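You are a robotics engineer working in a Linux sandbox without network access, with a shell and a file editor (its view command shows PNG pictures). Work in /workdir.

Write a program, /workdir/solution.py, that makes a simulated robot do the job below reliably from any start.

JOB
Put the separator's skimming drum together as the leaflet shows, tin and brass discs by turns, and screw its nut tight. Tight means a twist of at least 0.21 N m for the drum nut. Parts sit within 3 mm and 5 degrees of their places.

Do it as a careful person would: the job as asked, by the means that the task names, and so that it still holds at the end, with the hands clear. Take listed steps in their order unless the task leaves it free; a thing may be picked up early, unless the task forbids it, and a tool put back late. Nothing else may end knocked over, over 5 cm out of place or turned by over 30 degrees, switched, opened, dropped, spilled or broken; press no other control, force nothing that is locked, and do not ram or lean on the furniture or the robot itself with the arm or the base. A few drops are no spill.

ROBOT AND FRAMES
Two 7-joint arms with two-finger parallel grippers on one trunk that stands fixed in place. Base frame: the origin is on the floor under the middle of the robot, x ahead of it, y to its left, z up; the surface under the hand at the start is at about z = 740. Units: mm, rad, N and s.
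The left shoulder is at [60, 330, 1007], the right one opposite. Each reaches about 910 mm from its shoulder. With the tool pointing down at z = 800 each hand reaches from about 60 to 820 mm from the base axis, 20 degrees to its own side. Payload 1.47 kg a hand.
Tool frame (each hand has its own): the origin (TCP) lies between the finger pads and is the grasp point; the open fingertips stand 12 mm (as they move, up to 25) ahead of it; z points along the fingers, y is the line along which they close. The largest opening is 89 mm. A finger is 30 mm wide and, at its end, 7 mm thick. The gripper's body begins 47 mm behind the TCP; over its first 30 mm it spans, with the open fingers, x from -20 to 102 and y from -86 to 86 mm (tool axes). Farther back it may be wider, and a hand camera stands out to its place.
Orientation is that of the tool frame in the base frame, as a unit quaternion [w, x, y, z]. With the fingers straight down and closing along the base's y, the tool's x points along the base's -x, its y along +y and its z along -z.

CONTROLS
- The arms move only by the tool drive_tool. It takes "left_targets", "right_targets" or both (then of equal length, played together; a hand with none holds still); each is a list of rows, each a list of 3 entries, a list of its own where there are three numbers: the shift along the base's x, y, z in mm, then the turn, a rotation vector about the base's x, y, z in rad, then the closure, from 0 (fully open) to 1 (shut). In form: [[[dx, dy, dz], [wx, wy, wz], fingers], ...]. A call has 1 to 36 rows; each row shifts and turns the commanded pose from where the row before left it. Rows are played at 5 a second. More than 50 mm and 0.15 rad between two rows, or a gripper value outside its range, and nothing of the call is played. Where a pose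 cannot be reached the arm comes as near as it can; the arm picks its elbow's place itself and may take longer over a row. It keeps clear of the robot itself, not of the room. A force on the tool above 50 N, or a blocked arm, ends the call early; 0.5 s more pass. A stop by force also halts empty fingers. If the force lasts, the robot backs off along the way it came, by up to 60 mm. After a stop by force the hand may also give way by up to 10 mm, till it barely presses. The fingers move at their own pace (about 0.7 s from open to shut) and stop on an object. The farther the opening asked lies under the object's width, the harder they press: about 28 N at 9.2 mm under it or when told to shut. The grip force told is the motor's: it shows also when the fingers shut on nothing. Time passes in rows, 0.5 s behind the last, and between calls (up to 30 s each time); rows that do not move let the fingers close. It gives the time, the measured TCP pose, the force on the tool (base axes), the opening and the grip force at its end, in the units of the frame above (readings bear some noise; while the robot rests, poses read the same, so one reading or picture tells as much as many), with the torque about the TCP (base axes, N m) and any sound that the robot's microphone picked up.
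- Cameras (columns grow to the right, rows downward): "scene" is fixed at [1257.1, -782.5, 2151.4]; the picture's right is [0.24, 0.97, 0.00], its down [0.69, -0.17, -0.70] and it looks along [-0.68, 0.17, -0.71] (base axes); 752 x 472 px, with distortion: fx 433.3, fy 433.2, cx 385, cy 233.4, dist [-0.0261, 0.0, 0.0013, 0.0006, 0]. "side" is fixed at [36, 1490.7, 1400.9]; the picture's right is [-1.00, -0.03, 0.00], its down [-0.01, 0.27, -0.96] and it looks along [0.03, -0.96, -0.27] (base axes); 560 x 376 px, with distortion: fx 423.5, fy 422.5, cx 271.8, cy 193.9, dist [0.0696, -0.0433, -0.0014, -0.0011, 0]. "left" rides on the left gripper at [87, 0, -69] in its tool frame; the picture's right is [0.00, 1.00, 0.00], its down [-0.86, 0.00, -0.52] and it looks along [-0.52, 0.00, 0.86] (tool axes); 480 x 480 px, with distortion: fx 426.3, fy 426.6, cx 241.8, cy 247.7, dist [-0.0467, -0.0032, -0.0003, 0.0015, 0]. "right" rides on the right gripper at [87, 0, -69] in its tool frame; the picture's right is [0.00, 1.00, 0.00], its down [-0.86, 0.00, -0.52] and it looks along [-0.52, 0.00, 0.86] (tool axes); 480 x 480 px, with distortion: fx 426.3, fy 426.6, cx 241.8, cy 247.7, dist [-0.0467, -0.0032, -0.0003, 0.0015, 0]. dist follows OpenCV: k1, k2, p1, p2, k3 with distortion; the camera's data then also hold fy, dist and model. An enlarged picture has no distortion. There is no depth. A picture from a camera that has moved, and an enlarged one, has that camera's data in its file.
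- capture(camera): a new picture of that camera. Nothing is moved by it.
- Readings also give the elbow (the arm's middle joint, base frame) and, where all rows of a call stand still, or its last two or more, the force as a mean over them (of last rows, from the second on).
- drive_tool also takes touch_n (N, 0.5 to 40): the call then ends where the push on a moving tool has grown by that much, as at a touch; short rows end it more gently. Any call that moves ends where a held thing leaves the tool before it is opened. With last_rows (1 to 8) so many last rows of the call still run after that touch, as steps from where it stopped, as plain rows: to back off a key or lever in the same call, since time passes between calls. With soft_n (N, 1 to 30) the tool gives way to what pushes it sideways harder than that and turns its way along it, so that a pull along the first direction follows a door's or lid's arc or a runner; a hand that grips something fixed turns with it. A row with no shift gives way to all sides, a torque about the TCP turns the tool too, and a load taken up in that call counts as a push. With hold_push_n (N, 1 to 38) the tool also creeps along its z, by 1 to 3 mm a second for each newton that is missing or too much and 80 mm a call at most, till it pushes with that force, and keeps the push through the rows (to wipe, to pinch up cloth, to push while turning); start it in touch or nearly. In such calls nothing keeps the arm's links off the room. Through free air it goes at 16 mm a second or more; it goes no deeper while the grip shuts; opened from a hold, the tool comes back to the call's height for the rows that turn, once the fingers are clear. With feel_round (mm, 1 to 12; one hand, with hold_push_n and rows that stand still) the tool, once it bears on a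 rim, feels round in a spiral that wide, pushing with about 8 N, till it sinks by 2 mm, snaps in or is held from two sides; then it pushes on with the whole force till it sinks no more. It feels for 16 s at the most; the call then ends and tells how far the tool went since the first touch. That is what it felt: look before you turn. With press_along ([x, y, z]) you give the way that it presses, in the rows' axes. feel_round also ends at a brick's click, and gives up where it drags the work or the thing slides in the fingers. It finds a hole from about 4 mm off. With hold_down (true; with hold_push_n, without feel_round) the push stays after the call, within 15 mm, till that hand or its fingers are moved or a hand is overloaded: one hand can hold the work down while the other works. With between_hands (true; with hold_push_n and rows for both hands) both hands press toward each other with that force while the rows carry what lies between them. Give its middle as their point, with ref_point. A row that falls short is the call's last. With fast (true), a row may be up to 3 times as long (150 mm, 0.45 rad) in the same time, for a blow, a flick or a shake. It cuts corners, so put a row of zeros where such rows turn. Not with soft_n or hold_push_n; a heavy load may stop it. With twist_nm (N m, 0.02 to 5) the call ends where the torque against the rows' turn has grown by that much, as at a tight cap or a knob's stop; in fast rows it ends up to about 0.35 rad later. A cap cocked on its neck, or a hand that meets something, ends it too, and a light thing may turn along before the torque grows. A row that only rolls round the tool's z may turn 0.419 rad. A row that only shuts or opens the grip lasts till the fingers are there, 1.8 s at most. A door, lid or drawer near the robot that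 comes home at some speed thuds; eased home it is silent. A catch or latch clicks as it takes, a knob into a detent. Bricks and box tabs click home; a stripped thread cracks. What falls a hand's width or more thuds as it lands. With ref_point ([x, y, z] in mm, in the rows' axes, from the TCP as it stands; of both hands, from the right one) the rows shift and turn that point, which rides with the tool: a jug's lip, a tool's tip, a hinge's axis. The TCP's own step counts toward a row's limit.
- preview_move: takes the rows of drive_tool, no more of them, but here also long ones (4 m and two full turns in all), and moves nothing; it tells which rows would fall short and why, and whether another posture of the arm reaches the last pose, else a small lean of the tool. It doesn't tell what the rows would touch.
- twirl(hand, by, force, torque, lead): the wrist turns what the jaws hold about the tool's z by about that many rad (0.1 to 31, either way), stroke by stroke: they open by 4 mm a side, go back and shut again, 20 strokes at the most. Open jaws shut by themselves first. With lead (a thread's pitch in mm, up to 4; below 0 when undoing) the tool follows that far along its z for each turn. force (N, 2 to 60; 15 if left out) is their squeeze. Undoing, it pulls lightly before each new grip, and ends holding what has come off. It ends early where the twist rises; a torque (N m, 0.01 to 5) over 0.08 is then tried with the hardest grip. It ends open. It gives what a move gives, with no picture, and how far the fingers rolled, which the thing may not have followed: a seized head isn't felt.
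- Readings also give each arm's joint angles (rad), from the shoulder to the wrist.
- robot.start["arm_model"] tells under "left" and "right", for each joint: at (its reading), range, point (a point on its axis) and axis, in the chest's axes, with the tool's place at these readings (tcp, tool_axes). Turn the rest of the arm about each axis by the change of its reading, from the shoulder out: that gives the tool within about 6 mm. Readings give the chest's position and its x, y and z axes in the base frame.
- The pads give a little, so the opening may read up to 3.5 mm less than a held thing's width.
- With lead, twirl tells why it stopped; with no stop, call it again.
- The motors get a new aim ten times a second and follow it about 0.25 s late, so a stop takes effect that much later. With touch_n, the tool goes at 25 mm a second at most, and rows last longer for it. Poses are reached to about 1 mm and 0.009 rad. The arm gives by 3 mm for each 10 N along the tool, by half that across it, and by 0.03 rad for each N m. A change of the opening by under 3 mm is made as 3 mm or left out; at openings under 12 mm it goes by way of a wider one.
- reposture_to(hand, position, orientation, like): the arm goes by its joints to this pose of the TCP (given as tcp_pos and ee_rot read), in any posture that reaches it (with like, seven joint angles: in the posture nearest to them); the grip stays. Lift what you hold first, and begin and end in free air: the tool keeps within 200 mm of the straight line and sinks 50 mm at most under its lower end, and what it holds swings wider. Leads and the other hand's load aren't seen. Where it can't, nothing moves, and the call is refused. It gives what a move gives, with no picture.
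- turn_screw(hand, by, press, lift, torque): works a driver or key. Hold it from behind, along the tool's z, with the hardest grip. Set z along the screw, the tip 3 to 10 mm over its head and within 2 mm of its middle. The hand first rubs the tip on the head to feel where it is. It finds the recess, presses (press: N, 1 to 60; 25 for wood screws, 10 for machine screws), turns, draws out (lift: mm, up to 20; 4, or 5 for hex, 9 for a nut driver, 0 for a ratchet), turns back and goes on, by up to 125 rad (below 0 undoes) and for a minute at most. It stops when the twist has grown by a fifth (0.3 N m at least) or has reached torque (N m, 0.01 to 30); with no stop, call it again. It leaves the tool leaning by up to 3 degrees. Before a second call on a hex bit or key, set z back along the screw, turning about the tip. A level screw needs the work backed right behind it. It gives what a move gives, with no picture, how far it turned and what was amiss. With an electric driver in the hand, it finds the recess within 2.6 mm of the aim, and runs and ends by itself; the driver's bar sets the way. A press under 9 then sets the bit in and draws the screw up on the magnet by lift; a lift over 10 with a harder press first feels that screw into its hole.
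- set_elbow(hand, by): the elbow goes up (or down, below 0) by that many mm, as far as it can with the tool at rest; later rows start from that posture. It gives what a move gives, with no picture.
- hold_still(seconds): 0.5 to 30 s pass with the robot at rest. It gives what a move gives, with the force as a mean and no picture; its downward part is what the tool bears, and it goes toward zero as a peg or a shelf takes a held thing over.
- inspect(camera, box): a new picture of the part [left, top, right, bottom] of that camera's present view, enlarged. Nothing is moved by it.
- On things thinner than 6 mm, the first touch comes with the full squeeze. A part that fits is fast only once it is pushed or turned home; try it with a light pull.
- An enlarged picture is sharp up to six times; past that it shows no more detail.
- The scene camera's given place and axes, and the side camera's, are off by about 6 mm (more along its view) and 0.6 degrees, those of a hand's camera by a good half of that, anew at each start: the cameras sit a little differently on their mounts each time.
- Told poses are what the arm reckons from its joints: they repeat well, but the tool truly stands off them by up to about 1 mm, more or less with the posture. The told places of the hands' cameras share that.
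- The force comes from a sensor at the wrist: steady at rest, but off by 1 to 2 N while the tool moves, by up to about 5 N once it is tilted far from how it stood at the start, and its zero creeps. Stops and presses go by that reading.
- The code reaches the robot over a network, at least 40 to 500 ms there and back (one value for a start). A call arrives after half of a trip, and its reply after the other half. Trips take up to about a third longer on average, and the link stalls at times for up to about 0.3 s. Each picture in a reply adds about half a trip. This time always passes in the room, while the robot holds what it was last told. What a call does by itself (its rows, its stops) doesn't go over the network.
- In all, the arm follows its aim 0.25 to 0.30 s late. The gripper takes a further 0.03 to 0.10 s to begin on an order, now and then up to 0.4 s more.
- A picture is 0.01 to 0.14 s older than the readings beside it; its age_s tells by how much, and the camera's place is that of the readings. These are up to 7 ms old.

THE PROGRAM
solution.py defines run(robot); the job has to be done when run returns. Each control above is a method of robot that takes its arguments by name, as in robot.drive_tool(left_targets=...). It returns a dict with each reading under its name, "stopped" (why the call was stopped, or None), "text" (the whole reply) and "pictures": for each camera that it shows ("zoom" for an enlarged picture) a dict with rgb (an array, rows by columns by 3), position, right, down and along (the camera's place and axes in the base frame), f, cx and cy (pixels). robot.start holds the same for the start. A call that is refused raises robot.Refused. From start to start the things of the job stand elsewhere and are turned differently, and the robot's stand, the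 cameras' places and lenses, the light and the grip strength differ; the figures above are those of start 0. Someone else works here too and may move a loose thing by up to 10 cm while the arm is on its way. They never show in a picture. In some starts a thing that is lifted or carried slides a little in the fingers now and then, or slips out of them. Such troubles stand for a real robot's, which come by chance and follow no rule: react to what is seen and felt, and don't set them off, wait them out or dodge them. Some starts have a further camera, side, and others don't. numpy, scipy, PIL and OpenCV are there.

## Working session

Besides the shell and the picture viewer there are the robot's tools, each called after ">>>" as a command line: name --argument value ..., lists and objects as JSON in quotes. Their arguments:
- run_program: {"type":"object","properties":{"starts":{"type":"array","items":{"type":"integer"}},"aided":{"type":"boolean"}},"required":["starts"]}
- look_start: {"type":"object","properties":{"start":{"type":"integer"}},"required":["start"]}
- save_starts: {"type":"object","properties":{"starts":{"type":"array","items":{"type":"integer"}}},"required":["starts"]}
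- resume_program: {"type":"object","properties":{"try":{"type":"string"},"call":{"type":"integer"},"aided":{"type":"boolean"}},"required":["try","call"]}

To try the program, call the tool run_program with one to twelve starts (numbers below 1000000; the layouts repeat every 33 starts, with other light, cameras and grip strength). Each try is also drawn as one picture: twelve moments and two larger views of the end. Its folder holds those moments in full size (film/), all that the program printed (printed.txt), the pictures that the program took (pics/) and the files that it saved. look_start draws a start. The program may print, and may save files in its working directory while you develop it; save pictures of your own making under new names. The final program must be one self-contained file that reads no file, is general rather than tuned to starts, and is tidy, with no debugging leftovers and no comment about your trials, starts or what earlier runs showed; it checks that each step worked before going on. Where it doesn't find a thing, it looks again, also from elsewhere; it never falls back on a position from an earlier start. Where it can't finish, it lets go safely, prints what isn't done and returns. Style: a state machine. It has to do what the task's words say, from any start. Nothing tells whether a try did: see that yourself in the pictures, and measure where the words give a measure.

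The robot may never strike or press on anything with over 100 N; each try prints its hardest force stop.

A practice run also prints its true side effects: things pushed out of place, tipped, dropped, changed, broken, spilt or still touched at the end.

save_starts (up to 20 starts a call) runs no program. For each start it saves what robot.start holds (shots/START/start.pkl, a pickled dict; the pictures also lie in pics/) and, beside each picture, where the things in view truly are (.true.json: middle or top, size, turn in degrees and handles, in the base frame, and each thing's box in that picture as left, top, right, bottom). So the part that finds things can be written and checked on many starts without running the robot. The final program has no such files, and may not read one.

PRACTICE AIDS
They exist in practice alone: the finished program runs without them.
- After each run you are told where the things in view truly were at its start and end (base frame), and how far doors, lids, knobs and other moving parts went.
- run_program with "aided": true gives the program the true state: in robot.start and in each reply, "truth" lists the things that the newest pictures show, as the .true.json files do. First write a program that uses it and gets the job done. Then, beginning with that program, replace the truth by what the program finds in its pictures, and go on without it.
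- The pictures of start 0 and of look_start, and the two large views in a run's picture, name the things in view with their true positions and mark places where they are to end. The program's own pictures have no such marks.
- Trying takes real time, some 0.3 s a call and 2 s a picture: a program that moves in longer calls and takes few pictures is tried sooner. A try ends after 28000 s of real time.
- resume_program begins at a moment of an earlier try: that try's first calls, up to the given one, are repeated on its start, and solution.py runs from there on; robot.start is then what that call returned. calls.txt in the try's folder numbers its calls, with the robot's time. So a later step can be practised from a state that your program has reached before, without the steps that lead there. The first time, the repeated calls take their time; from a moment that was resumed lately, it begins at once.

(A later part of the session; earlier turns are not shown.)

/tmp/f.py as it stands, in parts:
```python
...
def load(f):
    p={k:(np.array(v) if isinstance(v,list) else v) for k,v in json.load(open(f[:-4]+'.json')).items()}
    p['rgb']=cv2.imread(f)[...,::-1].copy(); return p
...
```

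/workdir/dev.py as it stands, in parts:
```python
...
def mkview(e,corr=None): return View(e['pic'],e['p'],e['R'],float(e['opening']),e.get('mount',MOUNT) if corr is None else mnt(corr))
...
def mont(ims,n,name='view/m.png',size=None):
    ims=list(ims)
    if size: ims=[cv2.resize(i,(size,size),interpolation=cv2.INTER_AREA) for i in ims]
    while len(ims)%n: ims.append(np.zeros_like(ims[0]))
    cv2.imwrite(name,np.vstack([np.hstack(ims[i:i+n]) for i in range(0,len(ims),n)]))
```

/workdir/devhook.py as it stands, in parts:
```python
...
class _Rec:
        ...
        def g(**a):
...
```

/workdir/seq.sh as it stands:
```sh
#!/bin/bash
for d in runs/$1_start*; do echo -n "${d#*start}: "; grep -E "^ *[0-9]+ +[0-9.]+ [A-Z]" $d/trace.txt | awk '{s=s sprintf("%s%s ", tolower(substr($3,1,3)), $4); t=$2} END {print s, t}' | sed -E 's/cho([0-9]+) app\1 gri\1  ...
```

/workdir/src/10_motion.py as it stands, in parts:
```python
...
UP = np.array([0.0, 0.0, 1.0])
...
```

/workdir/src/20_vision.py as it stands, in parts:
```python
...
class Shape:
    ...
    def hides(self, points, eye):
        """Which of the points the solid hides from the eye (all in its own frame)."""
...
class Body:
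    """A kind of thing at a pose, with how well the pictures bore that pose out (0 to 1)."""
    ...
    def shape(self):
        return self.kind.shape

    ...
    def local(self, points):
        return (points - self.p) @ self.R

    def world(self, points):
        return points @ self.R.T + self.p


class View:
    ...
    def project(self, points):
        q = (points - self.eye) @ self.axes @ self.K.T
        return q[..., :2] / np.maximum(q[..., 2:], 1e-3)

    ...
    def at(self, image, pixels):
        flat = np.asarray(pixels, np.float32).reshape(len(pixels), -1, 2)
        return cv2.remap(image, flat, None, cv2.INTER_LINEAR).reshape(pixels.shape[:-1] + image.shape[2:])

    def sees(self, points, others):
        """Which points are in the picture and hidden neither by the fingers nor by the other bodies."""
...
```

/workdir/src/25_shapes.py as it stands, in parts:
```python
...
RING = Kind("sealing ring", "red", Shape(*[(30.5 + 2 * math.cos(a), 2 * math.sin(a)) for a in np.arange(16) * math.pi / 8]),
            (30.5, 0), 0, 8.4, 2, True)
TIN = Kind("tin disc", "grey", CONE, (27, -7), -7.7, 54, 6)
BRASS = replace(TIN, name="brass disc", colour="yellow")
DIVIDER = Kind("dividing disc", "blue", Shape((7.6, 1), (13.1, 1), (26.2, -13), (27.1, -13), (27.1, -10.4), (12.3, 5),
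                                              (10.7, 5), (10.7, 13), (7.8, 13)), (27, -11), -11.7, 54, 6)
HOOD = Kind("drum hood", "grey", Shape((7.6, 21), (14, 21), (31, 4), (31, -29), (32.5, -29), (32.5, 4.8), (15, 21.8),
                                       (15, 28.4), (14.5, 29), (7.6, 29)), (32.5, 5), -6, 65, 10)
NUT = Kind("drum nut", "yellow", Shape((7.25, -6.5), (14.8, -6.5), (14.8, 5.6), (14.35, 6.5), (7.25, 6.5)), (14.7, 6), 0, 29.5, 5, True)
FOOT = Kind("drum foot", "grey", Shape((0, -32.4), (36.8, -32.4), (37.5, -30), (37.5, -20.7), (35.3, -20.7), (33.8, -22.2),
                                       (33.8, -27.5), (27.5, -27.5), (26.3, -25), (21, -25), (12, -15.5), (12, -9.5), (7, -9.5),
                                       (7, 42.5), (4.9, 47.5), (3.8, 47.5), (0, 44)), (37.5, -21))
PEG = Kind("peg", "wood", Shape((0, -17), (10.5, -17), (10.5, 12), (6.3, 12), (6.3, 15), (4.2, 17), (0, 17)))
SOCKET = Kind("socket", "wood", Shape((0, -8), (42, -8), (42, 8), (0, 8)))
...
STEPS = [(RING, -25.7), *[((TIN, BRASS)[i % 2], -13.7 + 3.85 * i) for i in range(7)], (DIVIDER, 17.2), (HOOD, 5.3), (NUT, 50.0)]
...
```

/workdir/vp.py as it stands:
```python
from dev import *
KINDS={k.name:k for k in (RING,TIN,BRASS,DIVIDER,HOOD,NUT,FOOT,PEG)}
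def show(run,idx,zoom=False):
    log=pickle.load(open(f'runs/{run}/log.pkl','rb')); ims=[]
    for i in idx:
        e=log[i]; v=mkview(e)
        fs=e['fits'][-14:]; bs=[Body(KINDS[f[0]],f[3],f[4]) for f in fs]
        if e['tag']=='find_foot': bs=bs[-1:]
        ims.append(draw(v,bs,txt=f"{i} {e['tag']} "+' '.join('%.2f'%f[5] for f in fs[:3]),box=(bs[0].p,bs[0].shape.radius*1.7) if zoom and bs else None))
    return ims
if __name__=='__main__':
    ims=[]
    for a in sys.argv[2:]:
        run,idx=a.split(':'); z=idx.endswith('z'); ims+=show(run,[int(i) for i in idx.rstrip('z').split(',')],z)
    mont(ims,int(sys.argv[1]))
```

```bash
cd /workdir && ./seq.sh 030; awk '/CHOOSE 0 try 0/{f=1} f' runs/030_start27/trace.txt | cut -c1-170 | head -60
```

```text
26: 0+ cho app gri lif car los cho sea cho app gri lif tur car ali ins rel che cho app gri lif los cho sea 2+ cho app gri lif car los cho sea cho app cho sea 3+ cho app gri lif car ali los che cho sea cho app gri lif tur car ali ins rel che 5+ 6+ cho cho sea cho app gri lif tur car ali ins rel che cho app gri lif car los cho sea 8+ cho app gri lif car los cho sea cho cho sea cho app gri lif tur los che cho app cho sea cho app cho sea nud che cho app gri cho app cho sea cho app cho sea cho app cho giv fin  1092.0
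27: 0+ nud che nud che nud che nud che nud che nud che nud che nud che nud che nud che nud che nud che nud che nud che nud che nud giv fin  289.5
  32   71.9 CHOOSE 0 try 0
  32   71.9   grasp left [729.9 157.8 782.4] z [  -0.    0. -100.] x [100.   0.  -0.] -1
  32   71.9 APPROACH 0 try 1
  35   77.2   pic 11 sealing ring [730.2 129.7 762.1] d [0.3 0.3 2.5] tilt 0.4 q 0.99 red err [ 0.2 -0.3  0.1] (tilt 0 yaw -90.0)
  37   79.6   pic 12 sealing ring [730.9 129.7 763. ] d [ 0.7 -0.   0.9] tilt 0.6 q 0.85 red err [ 0.9 -0.3  1. ] (tilt 0 yaw -90.0)
  37   79.6 GRIP 0 try 1
  38   81.2     drive_tool left [730.7, 157.9, 801.5] F [0.1, -0.5, 0.4] w 20.4 gf 0.0   
  39   82.4     drive_tool left [730.6, 157.9, 790.1] F [0.0, -0.1, 0.7] w 20.4 gf 0.0   
  40   84.9     drive_tool left [730.6, 158.0, 785.4] F [0.0, -0.4, 1.1] w 20.4 gf 0.1 row 8 (left hand): TOUCH  
  41   86.7     drive_tool left [730.6, 158.0, 785.3] F [-0.2, -0.2, 0.4] w 8.3 gf 23.9   
  41   86.7 LIFT 0 try 1
  42   88.0     drive_tool left [730.7, 158.1, 815.1] F [-0.2, -0.5, 0.1] w 8.3 gf 24.0   
  43   89.7     drive_tool left [730.7, 158.6, 885.7] F [0.3, -0.2, 0.9] w 8.3 gf 24.2   
  43   89.7 CARRY 0 try 1
  44   92.4     drive_tool left [560.1, 37.5, 885.3] F [-0.2, -0.3, 0.1] w 8.3 gf 23.8   
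  45   92.4   pic 13 sealing ring [560.9   8.9 863.1] d [ 0.3 -0.3  0.2] tilt 0.1 q 0.84 red err [ 0.9 -0.1  1.1] (tilt 0 yaw -89.0)
  45   92.4   pic 13 drum foot [601.    9.6 801.2] d [0.3 0.  1. ] tilt 0.0 q 0.87 grey err [ 1.  -0.4  1.2] (tilt 0 yaw -90.0)
  45   92.4 ALIGN 0 try 1
  47   94.8   pic 14 sealing ring [601.2   9.6 856.4] d [0.1 0.  0.1] tilt 0.1 q 0.85 red err [ 1.2 -0.4  1.4] (tilt 0 yaw -89.0)
  47   94.8 INSERT 0 try 1
  48   99.0     drive_tool left [600.5, 38.4, 830.6] F [0.2, -0.7, 0.4] w 8.3 gf 23.9   
  48   99.0 RELEASE 0 try 1
  50  101.9 CHECK 0 try 1
  52  103.4   pic 15 drum foot [600.8   9.1 801.2] d [-0.2 -0.5 -0. ] tilt 0.0 q 0.80 grey err [ 0.8 -0.9  1.2] (tilt 0 yaw -90.0)
  52  103.4   pic 15 sealing ring [599.8   9.  776.1] d [-1.  -0.1  0.7] tilt 3.6 q 0.72 red err [-0.2  0.   2.1] (tilt 0 yaw -89.0)
  52  103.4 NUDGE 0 try 1
  53  105.3     drive_tool left [547.6, 6.3, 892.8] F [0.6, -0.2, 0.3] w 0.0 gf 17.5   
  54  106.9     drive_tool left [546.8, 5.9, 831.5] F [0.5, -0.2, 0.8] w 0.0 gf 17.8   
  55  109.0     drive_tool left [547.0, 5.1, 807.0] F [0.2, -0.3, 0.6] w 0.0 gf 17.4   
  56  111.3     drive_tool left [552.8, 6.1, 806.5] F [0.3, -0.5, 0.3] w 0.0 gf 17.9   
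  57  112.3     drive_tool left [547.9, 6.2, 806.7] F [0.3, -0.6, 0.6] w 0.0 gf 17.8   
  58  114.0     drive_tool left [547.0, 6.0, 892.4] F [0.1, -0.4, 0.5] w 0.0 gf 17.5   
  58  114.0 CHECK 0 try 2
  60  115.7   pic 16 drum foot [601.3   9.2 801.1] d [ 0.5  0.1 -0.1] tilt 0.0 q 0.81 grey err [ 1.3 -0.8  1.1] (tilt 0 yaw -90.0)
  60  115.7   pic 16 sealing ring [600.1   9.1 775.9] d [-1.2 -0.1  0.5] tilt 3.5 q 0.74 red err [0.1 0.1 1.9] (tilt 0 yaw -89.0)
  60  115.7 NUDGE 0 try 2
  61  117.6     drive_tool left [546.3, 6.1, 892.6] F [0.1, -0.2, 0.3] w 0.0 gf 19.4   
  62  119.3     drive_tool left [548.1, 5.7, 831.0] F [0.3, -0.6, 0.1] w 0.0 gf 19.3   
  63  121.4     drive_tool left [547.2, 5.6, 805.4] F [0.3, -0.5, 0.7] w 0.0 gf 19.6   
  64  123.7     drive_tool left [553.3, 6.0, 805.6] F [0.1, -0.5, 0.7] w 0.0 gf 19.2   
  65  124.7     drive_tool left [547.3, 5.3, 805.3] F [0.4, -0.4, 0.6] w 0.0 gf 19.7   
  66  126.4     drive_tool left [547.6, 5.9, 892.8] F [0.3, -0.1, 0.0] w 0.0 gf 19.3   
  66  126.4 CHECK 0 try 3
  68  128.0   pic 17 drum foot [601.2   9.4 801.5] d [-0.1  0.2  0.4] tilt 0.0 q 0.80 grey err [ 1.2 -0.6  1.5] (tilt 0 yaw -90.0)
  68  128.0   pic 17 sealing ring [600.1   9.3 776.5] d [-1.1 -0.1  0.7] tilt 3.6 q 0.72 red err [0.1 0.3 2.5] (tilt 0 yaw -89.0)
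  68  128.0 NUDGE 0 try 3
  69  130.4     drive_tool left [547.1, 4.0, 893.3] F [0.6, -0.4, 0.7] w 0.0 gf 19.2   
  70  132.1     drive_tool left [547.0, 4.6, 831.3] F [0.3, -0.4, 0.8] w 0.0 gf 19.0   
  71  134.1     drive_tool left [548.3, 4.1, 807.0] F [-0.3, -0.3, 0.6] w 0.0 gf 19.2   
  72  136.2     drive_tool left [553.5, 4.9, 806.8] F [0.3, -0.4, 0.6] w 0.0 gf 18.8   
  73  137.3     drive_tool left [547.5, 5.1, 805.8] F [0.5, -0.2, 0.4] w 0.0 gf 19.2   
  74  138.9     drive_tool left [546.9, 4.6, 894.5] F [-0.2, -0.5, 0.4] w 0.0 gf 19.6   
  74  138.9 CHECK 0 try 4
  76  140.6   pic 18 drum foot [601.1   9.3 801.4] d [-0.1 -0.2 -0. ] tilt 0.0 q 0.80 grey err [ 1.1 -0.7  1.4] (tilt 0 yaw -90.0)
  76  140.6   pic 18 sealing ring [600.1   9.2 776.4] d [-1.1 -0.1  0.6] tilt 3.5 q 0.74 red err [0.1 0.2 2.4] (tilt 0 yaw -89.0)
  76  140.6 NUDGE 0 try 4
  77  143.0     drive_tool left [547.2, 6.2, 893.9] F [0.5, -0.4, 0.7] w 0.0 gf 14.9   
  78  144.7     drive_tool left [546.9, 6.8, 831.1] F [-0.2, -0.1, 0.6] w 0.0 gf 14.9   
  79  146.8     drive_tool left [547.4, 5.4, 807.4] F [0.4, -0.2, 0.8] w 0.0 gf 14.5   
  80  149.1     drive_tool left [553.3, 6.4, 806.9] F [0.2, -0.2, 0.7] w 0.0 gf 15.2   
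```

```bash
cd /workdir && cat > chkstat.py <<'E'
from dev import *
res={}
for d in sorted(glob.glob('runs/0[2-9][0-9]_start*')):
    if int(d[5:8])<26 or not os.path.exists(d+'/log.pkl'): continue
    done=set()
    for n,e in enumerate(pickle.load(open(d+'/log.pkl','rb'))):
        if e.get('tag')!='check' or not e.get('truth') or 'step' not in e: continue
        ft=[f for f in e['fits'] if f[0]=='drum foot']; fs=[f for f in e['fits'] if f[0]!='drum foot']
        if not ft or not fs or e['step'] in done: continue
        done.add(e['step'])
        f=fs[0]; off=f[3]-ft[-1][3]-STEPS[e['step']][1]*UP
        t=[t for t in e['truth'] if t['name']==f[0]]
        if not t: continue
        t=min(t,key=lambda t:np.linalg.norm(t['centre']-f[3])); tilt=math.degrees(math.acos(f[4][2,2]))
        res.setdefault(f[0],[]).append((np.hypot(*off[:2]),off[2],tilt,f[5],t['tilt']))
        if f[0]=='sealing ring': print(d[5:],n,off,'%.1f q%.2f'%(tilt,f[5]),t['centre'],t['tilt'])
for k,r in res.items():
    r=np.array(r); r=r[r[:,3]>.5]; print(k,len(r),*[np.percentile(r[:,i],[0,50,95,100]) for i in range(4)])
E
python3 chkstat.py; python3 vp.py 3 030_start27:15z 028_start23:15z 029_start23:15z
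```

```text
026_start0 15 [-0.36 -0.46 -0.48] 1.2 q0.72 [601.0, 9.0, 774.0] 0
027_start0 15 [-0.71 -0.98 -0.49] 1.4 q0.77 [600.0, 9.0, 774.0] 0
027_start2 15 [-0.82  0.85 -1.1 ] 1.6 q0.71 [601.0, 10.0, 774.0] 0
027_start5 15 [-0.57 -0.42 -0.66] 1.1 q0.71 [600.0, 59.0, 774.0] 0
028_start13 15 [-1.12 -0.3  -0.09] 1.0 q0.77 [600.0, 59.0, 774.0] 0
028_start14 15 [-0.08 -0.11 -0.85] 0.4 q0.82 [601.0, -41.0, 774.0] 0
028_start15 15 [-1.14 -0.77  0.71] 2.3 q0.70 [600.0, 9.0, 774.0] 0
028_start16 15 [-0.56 -0.67 -0.56] 1.5 q0.67 [600.0, 9.0, 774.0] 0
028_start17 15 [-0.8  -0.55 -0.3 ] 0.8 q0.66 [600.0, 59.0, 774.0] 0
028_start18 15 [-0.7  -0.69  0.72] 2.9 q0.68 [600.0, 9.0, 774.0] 0
028_start19 15 [-0.39 -0.43 -0.52] 1.1 q0.79 [600.0, 9.0, 774.0] 0
028_start20 15 [-1.28  0.    0.95] 2.4 q0.70 [600.0, 60.0, 774.0] 0
028_start21 15 [ 0.02 -0.79 -0.28] 1.4 q0.91 [601.0, 59.0, 774.0] 0
028_start22 15 [-0.87  0.71 -0.87] 1.1 q0.66 [600.0, 10.0, 774.0] 0
028_start23 15 [1.28 2.16 3.88] 2.7 q0.84 [602.0, 12.0, 779.0] 4
028_start24 15 [-0.83 -0.44 -0.36] 0.7 q0.71 [600.0, 60.0, 774.0] 0
029_start14 15 [-0.61 -0.27 -0.16] 1.4 q0.67 [600.0, -40.0, 774.0] 0
029_start23 15 [-0.73 -0.24 -0.84] 0.5 q0.78 [601.0, 9.0, 774.0] 0
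029_start25 15 [-0.22 -0.3  -0.47] 1.6 q0.79 [601.0, 59.0, 774.0] 0
030_start26 15 [-0.44 -0.39 -0.78] 1.9 q0.72 [600.0, 9.0, 774.0] 0
030_start27 15 [-1.04 -0.08  0.67] 3.6 q0.72 [600.0, 9.0, 774.0] 0
sealing ring 21 [0.14 0.94 1.37 2.51] [-1.1  -0.47  0.95  3.88] [0.39 1.42 2.86 3.64] [0.66 0.72 0.84 0.91]
tin disc 68 [0.06 0.55 0.88 1.  ] [-0.99 -0.06  0.36  0.94] [0.   0.4  1.04 1.26] [0.62 0.75 0.8  0.83]
brass disc 50 [0.06 0.56 1.31 1.53] [-2.   -0.3   1.04  1.23] [0.05 0.43 2.06 2.18] [0.55 0.79 0.89 0.91]
dividing disc 16 [0.08 0.57 0.98 1.  ] [-0.82 -0.35  1.31  1.33] [0.1  0.35 0.75 1.06] [0.73 0.8  0.82 0.83]
drum hood 15 [0.18 0.35 0.81 0.82] [-0.21  0.53  1.3   1.34] [0.11 0.46 0.71 0.96] [0.78 0.84 0.88 0.88]
drum nut 12 [0.17 0.75 1.11 1.17] [-2.4  -1.4  -0.52 -0.04] [0.49 1.44 2.11 2.2 ] [0.74 0.81 0.88 0.89]
```

View /workdir/view/m.png

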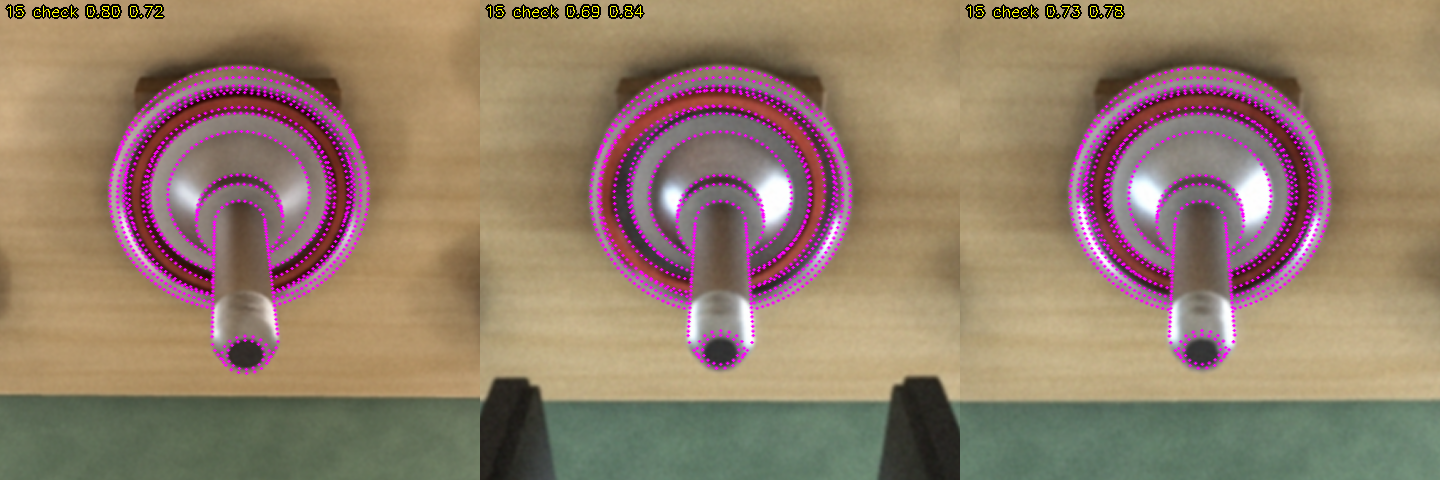

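```bash
cd /workdir && awk '/CHOOSE 9 try 0/{f=1} f' runs/030_start26/trace.txt | grep -v "drive_tool.*gf [0-9.]* *$" | cut -c1-170 | awk '!/pic\*1/ || /q 0.[6-9]/' | head -90
```

```text
 354  602.4 CHOOSE 9 try 0
 354  602.4   grasp right [ 725.5 -143.4  786.4] z [  -1.    1. -100.] x [ 97. -26.  -1.] 0
 354  602.4 APPROACH 9 try 1
 356  604.8   pic 95 drum hood [ 726.7 -143.6  782.4] d [ 0.8 -0.1 -0.4] tilt 0.7 q 0.72 grey err [ 0.7 -0.6  1.4] (tilt 0 yaw -84.0)
 358  606.3   pic 96 drum hood [ 726.7 -143.7  782.4] d [ 0.  -0.1  0.1] tilt 0.2 q 0.72 grey err [ 0.7 -0.7  1.4] (tilt 0 yaw -84.0)
 358  606.3 GRIP 9 try 1
 361  612.4 LIFT 9 try 1
 363  615.0 CARRY 9 try 1
 364  618.1     drive_tool right [623.7, -41.2, 895.0] F [0.0, -0.2, 0.1] w 55.2 gf 0.0 induced drop  
 364  618.1 LOST 9 try 1
 365  619.8 CHOOSE 9 try 1
 365  619.8 SEARCH 9 try 2
 367  621.9   pic*1 97 drum hood [598.4   9.4 775.9] d [ 0.8 -2.3  8.2] tilt 169.1 q 0.71 grey err [-116.6  -35.6   -5.1] (tilt 125 yaw 22.0)
 367  621.9   pic*1 97 drum hood [ 806.9 -200.6  761.7] d [-4.6 -7.2 -6. ] tilt 68.8 q 0.61 grey err [  91.9 -245.6  -19.3] (tilt 125 yaw 22.0)
 367  621.9   pic*1 97 drum hood [ 540.5 -113.2  782.9] d [-14.7  -5.7  15.2] tilt 107.2 q 0.61 grey err [-174.5 -158.2    1.9] (tilt 125 yaw 22.0)
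 371  634.6   pic*2 98 drum hood [599.7   6.3 782.3] d [ 1.3 -3.2  6.4] tilt 25.7 q 0.62 red err [-115.3  -38.7    1.3] (tilt 125 yaw 22.0)
 371  634.6 CHOOSE 9 try 2
 371  634.6 CHOOSE 9 try 3
 371  634.6 SEARCH 9 try 4
 373  643.2   pic*1 100 drum hood [601.   14.9 778.9] d [ 3.6 -2.1 11.2] tilt 168.5 q 0.60 grey err [-114.   -30.1   -2.1] (tilt 125 yaw 22.0)
 373  643.2   pic*1 100 drum hood [566.9 238.3 769.6] d [12.3 13.5  1.9] tilt 88.5 q 0.68 grey err [-148.1  193.3  -11.4] (tilt 125 yaw 22.0)
 373  643.2   pic*1 100 drum hood [715.8  44.5 779.9] d [-8.  12.4 12.2] tilt 124.0 q 0.78 grey err [ 0.8 -0.5 -1.1] (tilt 125 yaw 22.0)
 373  643.2   pic*1 100 drum hood [ 807.2 -199.8  762.2] d [ 0.   2.2 -5.4] tilt 121.2 q 0.64 grey err [  92.2 -244.8  -18.8] (tilt 125 yaw 22.0)
 379  661.4   pic*2 101 drum hood [714.7  44.6 780.6] d [-1.1  0.1  0.7] tilt 124.5 q 0.76 grey err [-0.3 -0.4 -0.4] (tilt 125 yaw 22.0)
 379  661.4 CHOOSE 9 try 4
 379  661.4   grasp left [713.1  53.1 795.3] z [ 11. -80. -58.] x [  1. -59.  81.] 0
 379  661.4 APPROACH 9 try 5
 381  667.7   pic 103 drum hood [714.7  44.6 780.2] d [-0.   0.  -0.4] tilt 124.5 q 0.79 grey err [-0.3 -0.4 -0.8] (tilt 125 yaw 22.0)
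 383  669.2   pic 104 drum hood [714.5  44.9 780.2] d [-0.2  0.3 -0. ] tilt 124.4 q 0.75 grey err [-0.5 -0.1 -0.8] (tilt 125 yaw 22.0)
 383  669.2 GRIP 9 try 5
 386  675.8 LIFT 9 try 5
 388  678.3 TURN_OVER 9 try 5
 389  679.7     drive_tool left [625.2, 22.2, 965.1] F [0.5, -1.8, 0.9] w 55.6 gf 0.1 row 5 (left hand): the held thing left the tool ['thud'] 
 389  679.7 LOST 9 try 5
 390  681.2 CHECK 9 try 5
 393  686.1   pic 105 drum foot [599.7   9.9 799.8] d [-1.6  0.1 -0.9] tilt 0.0 q 0.64 grey err [-0.3 -0.1 -0.2] (tilt 0 yaw -90.0)
 393  686.1   pic 105 drum hood [598.8   5.5 803.4] d [-0.9 -4.4 -1.7] tilt 0.8 q 0.31 grey err [-75.2 -10.5  22.4] (tilt 125 yaw 28.0)
 397  690.4   pic*2 106 drum hood [597.2   8.9 786.7] d [ -2.6  -1.1 -23.5] tilt 22.6 q 0.58 grey err [-76.8  -7.1   5.7] (tilt 125 yaw 28.0)
 397  690.4   pic*2 106 drum hood [601.4   8.2 808.1] d [  1.7  -1.7 -29.2] tilt 6.5 q 0.35 grey err [-72.6  -7.8  27.1] (tilt 125 yaw 28.0)
 397  690.4 CHOOSE 9 try 5
 397  690.4   grasp left [599.3   9.5 793. ] z [ 58.  12. -81.] x [78. 20. 59.] 0
 397  690.4 APPROACH 9 try 6
 399  702.5   pic 108 drum hood [597.4   9.2 783.8] d [ 0.2  0.3 -2.9] tilt 22.7 q 0.69 grey err [-76.6  -6.8   2.8] (tilt 125 yaw 28.0)
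 401  704.0   pic 109 drum hood [596.7   7.2 777. ] d [-0.7 -2.  -6.8] tilt 22.9 q 0.49 red err [-77.3  -8.8  -4. ] (tilt 125 yaw 28.0)
 401  704.0 CHOOSE 9 try 6
 401  704.0 SEARCH 9 try 7
 404  707.3   pic*1 110 drum hood [597.7  14.9 763.1] d [ 0.  -3.3 -3.7] tilt 86.3 q 0.66 grey err [-76.3  -1.1 -17.9] (tilt 125 yaw 28.0)
 404  707.3   pic*1 110 drum hood [568.6 235.9 768.9] d [12.3 10.5  2. ] tilt 89.7 q 0.74 grey err [-105.4  219.9  -12.1] (tilt 125 yaw 28.0)
 404  707.3   pic*1 110 drum hood [535.1 118.5 766.1] d [-18.4  -1.6  -0.8] tilt 103.3 q 0.61 grey err [-138.9  102.5  -14.9] (tilt 125 yaw 28.0)
 408  721.6   pic*2 111 drum hood [568.1 237.2 776.6] d [-0.5  1.2  7.8] tilt 85.6 q 0.42 grey err [-105.9  221.2   -4.4] (tilt 125 yaw 28.0)
 413  729.7   pic*2 113 drum hood [594.   11.1 763.6] d [-3.8 -3.8  0.5] tilt 141.5 q 0.64 red err [-80.   -4.9 -17.4] (tilt 125 yaw 28.0)
 416  737.4   pic*1 115 drum hood [600.    3.1 766.2] d [ 6.6 10.3 -0.6] tilt 22.7 q 0.61 grey err [-74.  -12.9 -14.8] (tilt 125 yaw 28.0)
 416  737.4   pic*1 115 drum hood [ 539.4 -184.9  767.5] d [-16.3   8.5   0.6] tilt 114.7 q 0.65 grey err [-134.6 -200.9  -13.5] (tilt 125 yaw 28.0)
 416  737.4   pic*1 115 drum hood [ 547.7 -115.2  784.7] d [-8.2 -6.8 17.9] tilt 114.7 q 0.67 grey err [-126.3 -131.2    3.7] (tilt 125 yaw 28.0)
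 416  737.4   pic*1 115 drum hood [ 640.5 -191.1  781.2] d [-2.1  3.4 14.4] tilt 87.4 q 0.60 grey err [ -33.5 -207.1    0.2] (tilt 125 yaw 28.0)
 416  737.4   pic*1 115 drum hood [809.9 -65.3 750.5] d [ -1.5   5.1 -16.3] tilt 76.8 q 0.65 grey err [135.9 -81.3 -30.5] (tilt 125 yaw 28.0)
 420  750.9   pic*2 116 drum hood [ 535.6 -114.7  781.3] d [-12.1   0.5  -3.4] tilt 101.0 q 0.63 None err [-138.4 -130.7    0.3] (tilt 125 yaw 28.0)
 420  750.9 CHOOSE 9 try 7
 420  750.9   grasp left [ 525.4 -114.7  793.6] z [ 84.  -0. -54.] x [54. -0. 84.] 0
 420  750.9 APPROACH 9 try 8
 423  759.3   pic 118 drum hood [ 532.9 -112.4  781.9] d [-2.7  2.3  0.6] tilt 98.4 q 0.17 grey err [-141.1 -128.4    0.9] (tilt 125 yaw 28.0)
 423  759.3 CHOOSE 9 try 8
 423  759.3 SEARCH 9 try 9
 426  765.6   pic*1 119 drum hood [596.5   7.6 769.8] d [ 5.6 12.2  3. ] tilt 84.7 q 0.72 grey err [-77.5  -8.4 -11.2] (tilt 125 yaw 28.0)
 430  779.1   pic*2 120 drum hood [600.8   7.  784.1] d [ 4.3 -0.6 14.2] tilt 6.0 q 0.58 grey err [-73.2  -9.    3.1] (tilt 125 yaw 28.0)
 430  779.1 NUDGE 9 try 9
 433  786.3 CHECK 9 try 10
 436  788.6   pic 122 drum foot [600.6   9.9 800.5] d [0.9 0.  0.6] tilt 0.0 q 0.66 grey err [ 0.6 -0.1  0.5] (tilt 0 yaw -90.0)
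 436  788.6   pic 122 drum hood [601.3  10.1 805.1] d [ 0.7  0.2 -0.7] tilt 3.3 q 0.27 grey err [-71.7  -5.9  24.1] (tilt 125 yaw 34.0)
 440  792.6   pic*2 123 drum hood [598.3   7.6 784.8] d [ -2.3  -2.3 -25.9] tilt 22.2 q 0.61 grey err [-74.7  -8.4   3.8] (tilt 125 yaw 34.0)
 440  792.6   pic*2 123 drum hood [600.8  19.  785.8] d [  0.2   9.  -52.2] tilt 35.2 q 0.40 grey err [-72.2   3.    4.8] (tilt 125 yaw 34.0)
 440  792.6 CHOOSE 9 try 10
 440  792.6   grasp left [598.7   8.4 791.1] z [ 51.  45. -73.] x [51. 53. 68.] 0
 440  792.6 APPROACH 9 try 11
 443  809.4   pic 125 drum hood [598.4   8.7 784.7] d [ 0.1  1.  -0.1] tilt 22.4 q 0.52 grey err [-74.6  -7.3   3.7] (tilt 125 yaw 34.0)
 445  810.9   pic 126 drum hood [598.4   8.5 784.3] d [-0.  -0.2 -0.4] tilt 21.8 q 0.74 grey err [-74.6  -7.5   3.3] (tilt 125 yaw 34.0)
 445  810.9 GRIP 9 try 11
 450  820.0 CHOOSE 9 try 11
 450  820.0   grasp left [598.9   9.3 790.6] z [ 50.  45. -74.] x [-52. -53. -67.] 0
 450  820.0 APPROACH 9 try 12
 453  829.8   pic 127 drum hood [596.2   5.4 785.5] d [-2.2 -3.2  1.1] tilt 19.7 q 0.37 grey err [-76.8 -10.6   4.5] (tilt 125 yaw 34.0)
 453  829.8 CHOOSE 9 try 12
 453  829.8 SEARCH 9 try 13
 456  835.7   pic*1 128 drum hood [536.7 118.  772.4] d [-16.   -1.5   5. ] tilt 103.7 q 0.66 grey err [-136.3  102.    -8.6] (tilt 125 yaw 34.0)
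 460  849.7   pic*2 129 drum hood [533.7 114.5 780.3] d [-3.  -3.5  7.9] tilt 98.0 q 0.63 grey err [-139.3   98.5   -0.7] (tilt 125 yaw 34.0)
 460  849.7 CHOOSE 9 try 13
 460  849.7   grasp left [526.4 114.5 793. ] z [-49.  -0. -87.] x [ 87.   0. -49.] 0
 460  849.7 APPROACH 9 try 14
 462  854.5   pic 131 drum hood [536.6 116.1 773.8] d [ 2.9  1.6 -6.6] tilt 100.4 q 0.05 grey err [-136.4  100.1   -7.2] (tilt 125 yaw 34.0)
 462  854.5 CHOOSE 9 try 14
```

```bash
cd /workdir && for r in 027_start2 028_start14 028_start18; do echo == $r; grep -B5 -A1 "left the tool" runs/$r/trace.txt | cut -c1-160; done; echo == 26; grep -B7 "left the tool" runs/030_start26/trace.txt | cut -c1-160; grep -l "left the tool" runs/*/trace.txt
```

```text
== 027_start2
 320  479.4 GRIP 10 try 2
 321  480.6     drive_tool left [768.7, 39.9, 805.7] F [-0.1, -0.1, -0.2] w 45.6 gf 0.0   
 322  482.9     drive_tool left [768.9, 39.3, 782.2] F [0.1, 0.0, 0.0] w 45.6 gf 0.0   
 323  484.8     drive_tool left [768.9, 39.3, 782.3] F [0.3, -0.2, 0.2] w 29.6 gf 24.8   
 323  484.8 CARRY 10 try 2
 324  486.2     drive_tool left [769.1, 39.5, 813.0] F [-0.2, -0.3, -0.2] w 19.6 gf 0.1 row 2 (left hand): the held thing left the tool  
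 324  486.2 LOST 10 try 2
== 028_start14
 232  355.7     drive_tool right [766.4, -60.8, 778.8] F [0.9, 0.0, 0.1] w 45.3 gf 0.1   
 233  357.4     drive_tool right [766.4, -60.7, 779.1] F [1.0, 0.3, 0.5] w 29.2 gf 22.5   
 233  357.4 CARRY 10 try 2
 234  358.5     drive_tool right [766.2, -60.8, 808.4] F [0.8, -0.2, -0.9] w 29.2 gf 22.7   
 235  360.0     drive_tool right [766.0, -61.1, 886.6] F [0.9, 0.0, -0.8] w 29.2 gf 22.7   
 236  361.6     drive_tool right [639.8, -48.5, 888.4] F [1.1, 0.0, -0.3] w 20.5 gf 0.1 row 5 (right hand): the held thing left the tool ['thud'] 
 236  361.6 LOST 10 try 2
== 028_start18
 232  393.6 GRIP 10 try 2
 233  395.1     drive_tool left [768.0, 40.5, 804.9] F [-0.5, -0.3, 0.1] w 45.9 gf 0.0   
 234  397.3     drive_tool left [769.1, 41.4, 779.8] F [-0.5, -0.6, 0.2] w 45.9 gf 0.0   
 235  399.3     drive_tool left [769.1, 41.4, 780.1] F [-0.5, -0.6, 0.5] w 29.0 gf 20.0   
 235  399.3 CARRY 10 try 2
 236  400.8     drive_tool left [769.0, 40.9, 810.3] F [-0.6, -0.4, -0.2] w 20.1 gf 0.1 row 2 (left hand): the held thing left the tool  
 236  400.8 LOST 10 try 2
== 26
 384  670.3     drive_tool left [709.8, 53.5, 861.7] F [0.2, -1.1, 0.4] w 80.4 gf 0.1   
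 385  674.1     drive_tool left [712.3, 53.6, 794.2] F [0.2, -1.2, 0.5] w 80.4 gf 0.1   
 386  675.8     drive_tool left [713.4, 53.4, 795.0] F [0.3, -1.3, 0.4] w 64.9 gf 22.7   
 386  675.8 LIFT 9 try 5
 387  676.8     drive_tool left [713.3, 53.6, 824.8] F [0.4, -1.3, -0.3] w 64.9 gf 21.7   
 388  678.3     drive_tool left [712.9, 53.0, 905.0] F [0.4, -0.7, -0.1] w 64.9 gf 22.0   
 388  678.3 TURN_OVER 9 try 5
 389  679.7     drive_tool left [625.2, 22.2, 965.1] F [0.5, -1.8, 0.9] w 55.6 gf 0.1 row 5 (left hand): the held thing left the tool ['thud'] 
runs/027_start2/trace.txt
runs/028_start14/trace.txt
runs/028_start18/trace.txt
runs/029_start23/trace.txt
runs/030_start26/trace.txt
```

```bash
cd /workdir && python3 vp.py 4 030_start26:97,100,101z,104z,106,116z,129z,124z 2>&1 | tail -3; python3 - <<'E'
from dev import *
import vp
ims=vp.show('030_start26',[97,100,104,106])+vp.show('030_start26',[101,116,129,123],True)
mont(ims,4,size=400)
E
```

```text
    run,idx=a.split(':'); z=idx.endswith('z'); ims+=show(run,[int(i) for i in idx.rstrip('z').split(',')],z)
                                                              ~~~^^^
ValueError: invalid literal for int() with base 10: '101z'
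```

View /workdir/view/m.png

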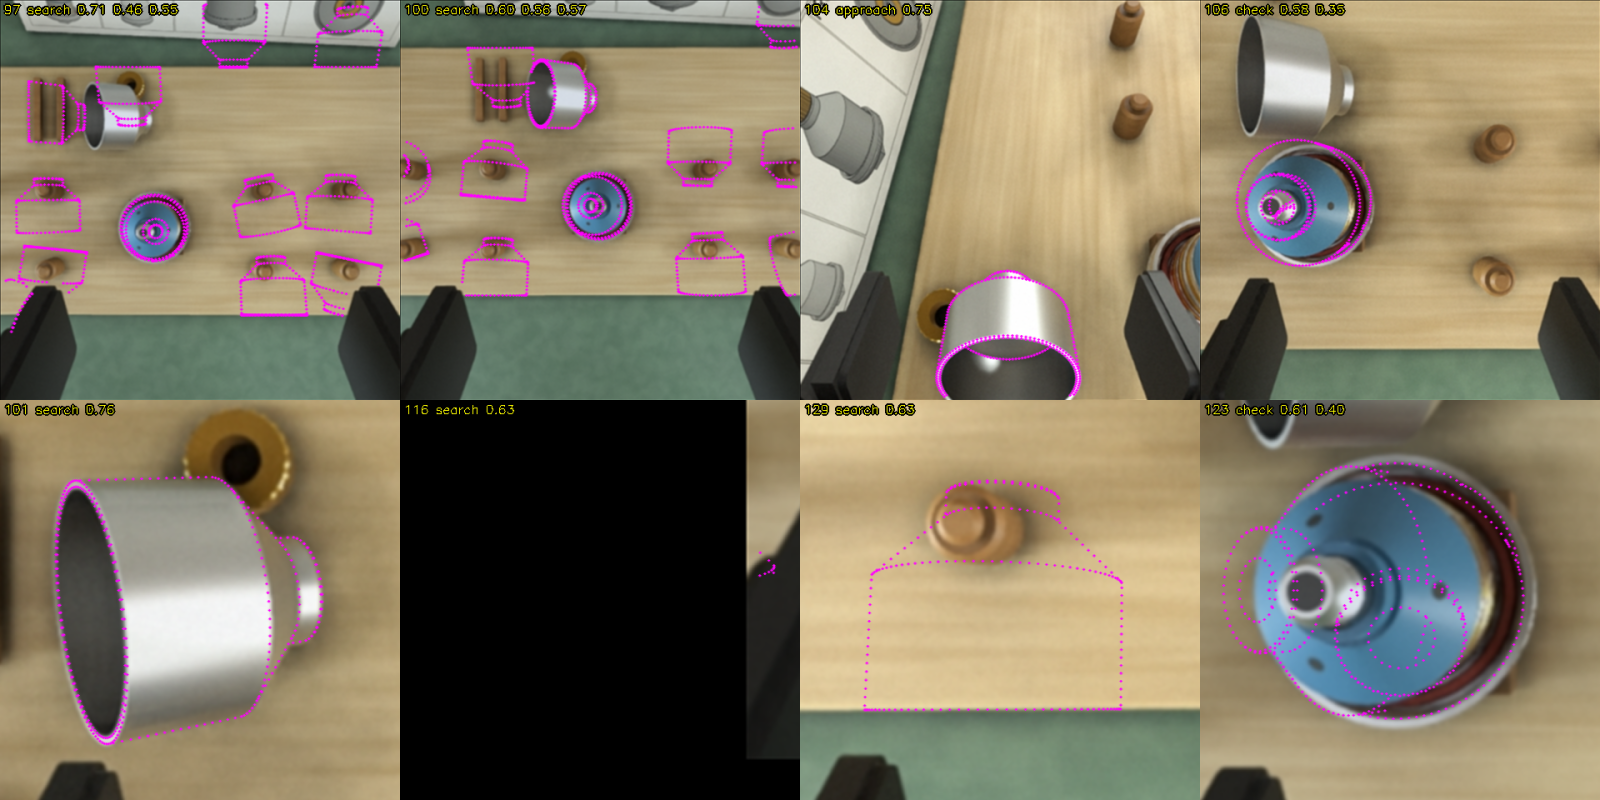

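```bash
cd /workdir && for d in runs/027_* runs/028_* runs/029_* runs/030_*; do echo -n "${d#runs/}: "; awk '/^ *[0-9]+ +[0-9.]+ [A-Z]/{ if(st=="GRIP" && (k==9||k==10)) printf("[%s %s] ", k, last); st=$3; k=$4} /grasp/{g=$0; sub(/.*z \[/,"",g); sub(/\].*/,"",g); gsub(/ +/," ",g)} /drive_tool/{last=$5 " z" g " w" $(NF-2) " f" $NF} /left the tool/{printf("SLIP ")} END{print ""}' $d/trace.txt; done | cut -c1-220
```

```text
027_start0: 
027_start2: [9 [734.5, z 13. 1. -99. w64.4 f27.6] [10 [768.9, z 34. -0. -94. w29.6 f24.8] SLIP 
027_start5: [9 [739.1, z 12. -1. -99. w64.4 f21.1] [10 [771.0, z 35. -0. -94. w29.6 f22.1] 
028_start13: [9 [748.9, z 12. -1. -99. w65.3 f20.5] [10 [761.1, z 24. 0. -97. w29.2 f20.6] 
028_start14: [9 [756.9, z 0. -0. -100. w65.1 f23.7] [10 [766.4, z 24. -0. -97. w29.2 f22.5] SLIP [10 [692.5, z -1. -0. -100. w28.8 f25.0] 
028_start15: [9 [730.3, z -0. -0. -100. w65.2 f24.6] [10 [725.7, z 12. -3. -99. w28.7 f24.3] 
028_start16: [9 [726.6, z 0. -1. -100. w64.8 f19.2] [10 [753.2, z 25. -1. -97. w29.6 f20.7] 
028_start17: [9 [733.6, z 12. 0. -99. w65.2 f23.9] [10 [751.5, z 12. 0. -99. w30.0 f25.4] 
028_start18: [9 [728.7, z -0. 0. -100. w65.3 f19.8] [10 [769.1, z 24. -0. -97. w29.0 f20.0] SLIP [10 [767.6, z 24. -0. -97. w29.0 f18.9] 
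028_start19: [9 [746.1, z -0. -1. -100. w64.4 f24.1] [10 [759.8, z 24. 1. -97. w29.5 f24.9] 
028_start20: [9 [741.3, z 12. 0. -99. w64.3 f27.0] [10 [724.2, z 13. -0. -99. w30.0 f26.3] 
028_start21: [9 [734.2, z 12. -0. -99. w65.1 f23.7] [10 [768.9, z 11. -3. -99. w29.7 f25.1] 
028_start22: [9 [740.1, z 12. 0. -99. w65.2 f23.5] [10 [724.3, z 15. -0. -99. w30.0 f26.3] 
028_start23: 
028_start24: [9 [760.6, z 12. -2. -99. w65.3 f23.9] [10 [746.2, z 12. 0. -99. w30.1 f25.7] 
029_start14: [9 [760.6, z 12. -3. -99. w64.9 f23.0] [10 [770.0, z 23. -0. -97. w29.2 f24.3] 
029_start23: SLIP 
029_start25: [9 [770.2, z 12. -1. -99. w64.8 f22.2] [10 [750.4, z 23. -1. -97. w29.2 f24.4] 
030_start26: [9 [726.6, z -1. 1. -100. w65.1 f21.4] [9 [713.4, z 11. -80. -58. w64.9 f22.7] SLIP [9 [597.3, z 51. 45. -73. w81.3 f0.0] 
030_start27: 
```

```bash
cd /workdir && cat slides.py | head -30; python3 slides.py 028 | cut -c1-200 | head -30
```

```text
import sys,glob,pickle,numpy as np,math
np.set_printoptions(precision=1,suppress=True)
for d in sorted(glob.glob(f'runs/{sys.argv[1]}_start*')):
    log=pickle.load(open(d+'/log.pkl','rb')); out=[]
    for i,e in enumerate(log):
        if e['tag'] in('carry','align') and e['fits']:
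            f=e['fits'][0]; dp=f[3]-f[1]; dt=math.degrees(math.acos(min(1,f[2][:,2]@f[4][:,2])))
            if np.linalg.norm(dp)>2 or dt>2 or f[5]<0.6: out.append(f"{e['step']}{e['tag'][0]}#{i} {dp} {dt:.1f}d q{f[5]:.2f}")
    print(d[-2:],'; '.join(out))
13 10c#65 [ 1.1 -0.9  2.2] 0.8d q0.65
14 
15 
16 
17 
18 10c#72 [ 1.  -0.4 -0. ] 2.2d q0.71
19 
20 
21 
22 
23 0c#13 [-3.  -0.9 -0.7] 0.4d q0.78
24 
```

```bash
cd /workdir && cat > tints.py <<'E'
from dev import *
KINDS={k.name:k for k in (RING,TIN,BRASS,DIVIDER,HOOD,NUT,FOOT,PEG,SOCKET)}
def med(v,body):
    pts=body.world(body.shape.skin[~body.shape.hides(body.shape.skin,body.local(v.eye))]); pts=pts[v.sees(pts,())]
    return np.median(v.at(v.tint,v.project(pts)),0) if len(pts)>10 else None
res={}; rel={}
for d in sorted(glob.glob('runs/02[789]_start*')+glob.glob('runs/030*')):
    for e in pickle.load(open(d+'/log.pkl','rb')):
        if e['tag'] not in('survey','approach','carry','align','check','search') : continue
        v=mkview(e); foot=[t for t in e['truth'] if t['name']=='drum foot']
        if e['tag']=='survey' and foot:
            c=np.array(foot[0]['centre']); g=np.array([[c[0]+x,c[1]+y,752] for x in range(-90,170,10) for y in range(-270,270,10)],float); g=g[v.sees(g,())]
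            w=np.median(v.at(v.tint,v.project(g)),0); res.setdefault('wood',[]).append(w)
        for f in e['fits']:
            b=Body(KINDS[f[0]],f[3],f[4]); t=[t for t in e['truth'] if t['name']==f[0] and np.linalg.norm(t['centre']-b.p)<3]
            if t and f[5]>.5 and f[0]!='drum foot':
                m=med(v,b)
                if m is not None: res.setdefault(f[0]+(' top' if e['tag'] in('survey','search') else ''),[]).append(m)
for k,r in sorted(res.items()):
    r=np.exp(r); print(k.ljust(18),len(r),'g/r',np.percentile(r[:,0],[0,5,50,95,100]),'b/g',np.percentile(r[:,1],[0,5,50,95,100]))
E
python3 tints.py
```

```text
brass disc         264 g/r [0.69 0.69 0.74 0.81 0.85] b/g [0.33 0.35 0.42 0.49 0.54]
brass disc top     77 g/r [0.68 0.69 0.74 0.79 0.82] b/g [0.34 0.35 0.4  0.44 0.45]
dividing disc      87 g/r [1.24 1.25 1.32 1.43 1.51] b/g [1.   1.03 1.11 1.2  1.21]
dividing disc top  20 g/r [1.35 1.35 1.39 1.5  1.51] b/g [1.09 1.11 1.18 1.21 1.23]
drum hood          79 g/r [0.85 0.87 0.92 0.98 1.  ] b/g [0.75 0.79 0.84 0.91 0.92]
drum hood top      27 g/r [0.92 0.93 0.94 1.01 1.02] b/g [0.86 0.88 0.92 0.95 0.96]
drum nut           75 g/r [0.66 0.67 0.71 0.76 0.78] b/g [0.32 0.35 0.39 0.45 0.49]
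drum nut top       20 g/r [0.68 0.69 0.73 0.77 0.78] b/g [0.38 0.4  0.42 0.45 0.46]
sealing ring       109 g/r [0.41 0.42 0.45 0.5  0.51] b/g [0.67 0.7  0.77 0.83 0.9 ]
sealing ring top   6 g/r [0.49 0.5  0.52 0.54 0.54] b/g [0.72 0.72 0.85 0.85 0.85]
tin disc           351 g/r [0.84 0.88 0.92 0.97 1.03] b/g [0.78 0.79 0.83 0.9  0.95]
tin disc top       85 g/r [0.85 0.89 0.94 0.99 1.01] b/g [0.78 0.79 0.83 0.89 0.92]
wood               54 g/r [0.81 0.84 0.86 0.9  0.91] b/g [0.69 0.71 0.74 0.79 0.79]
```

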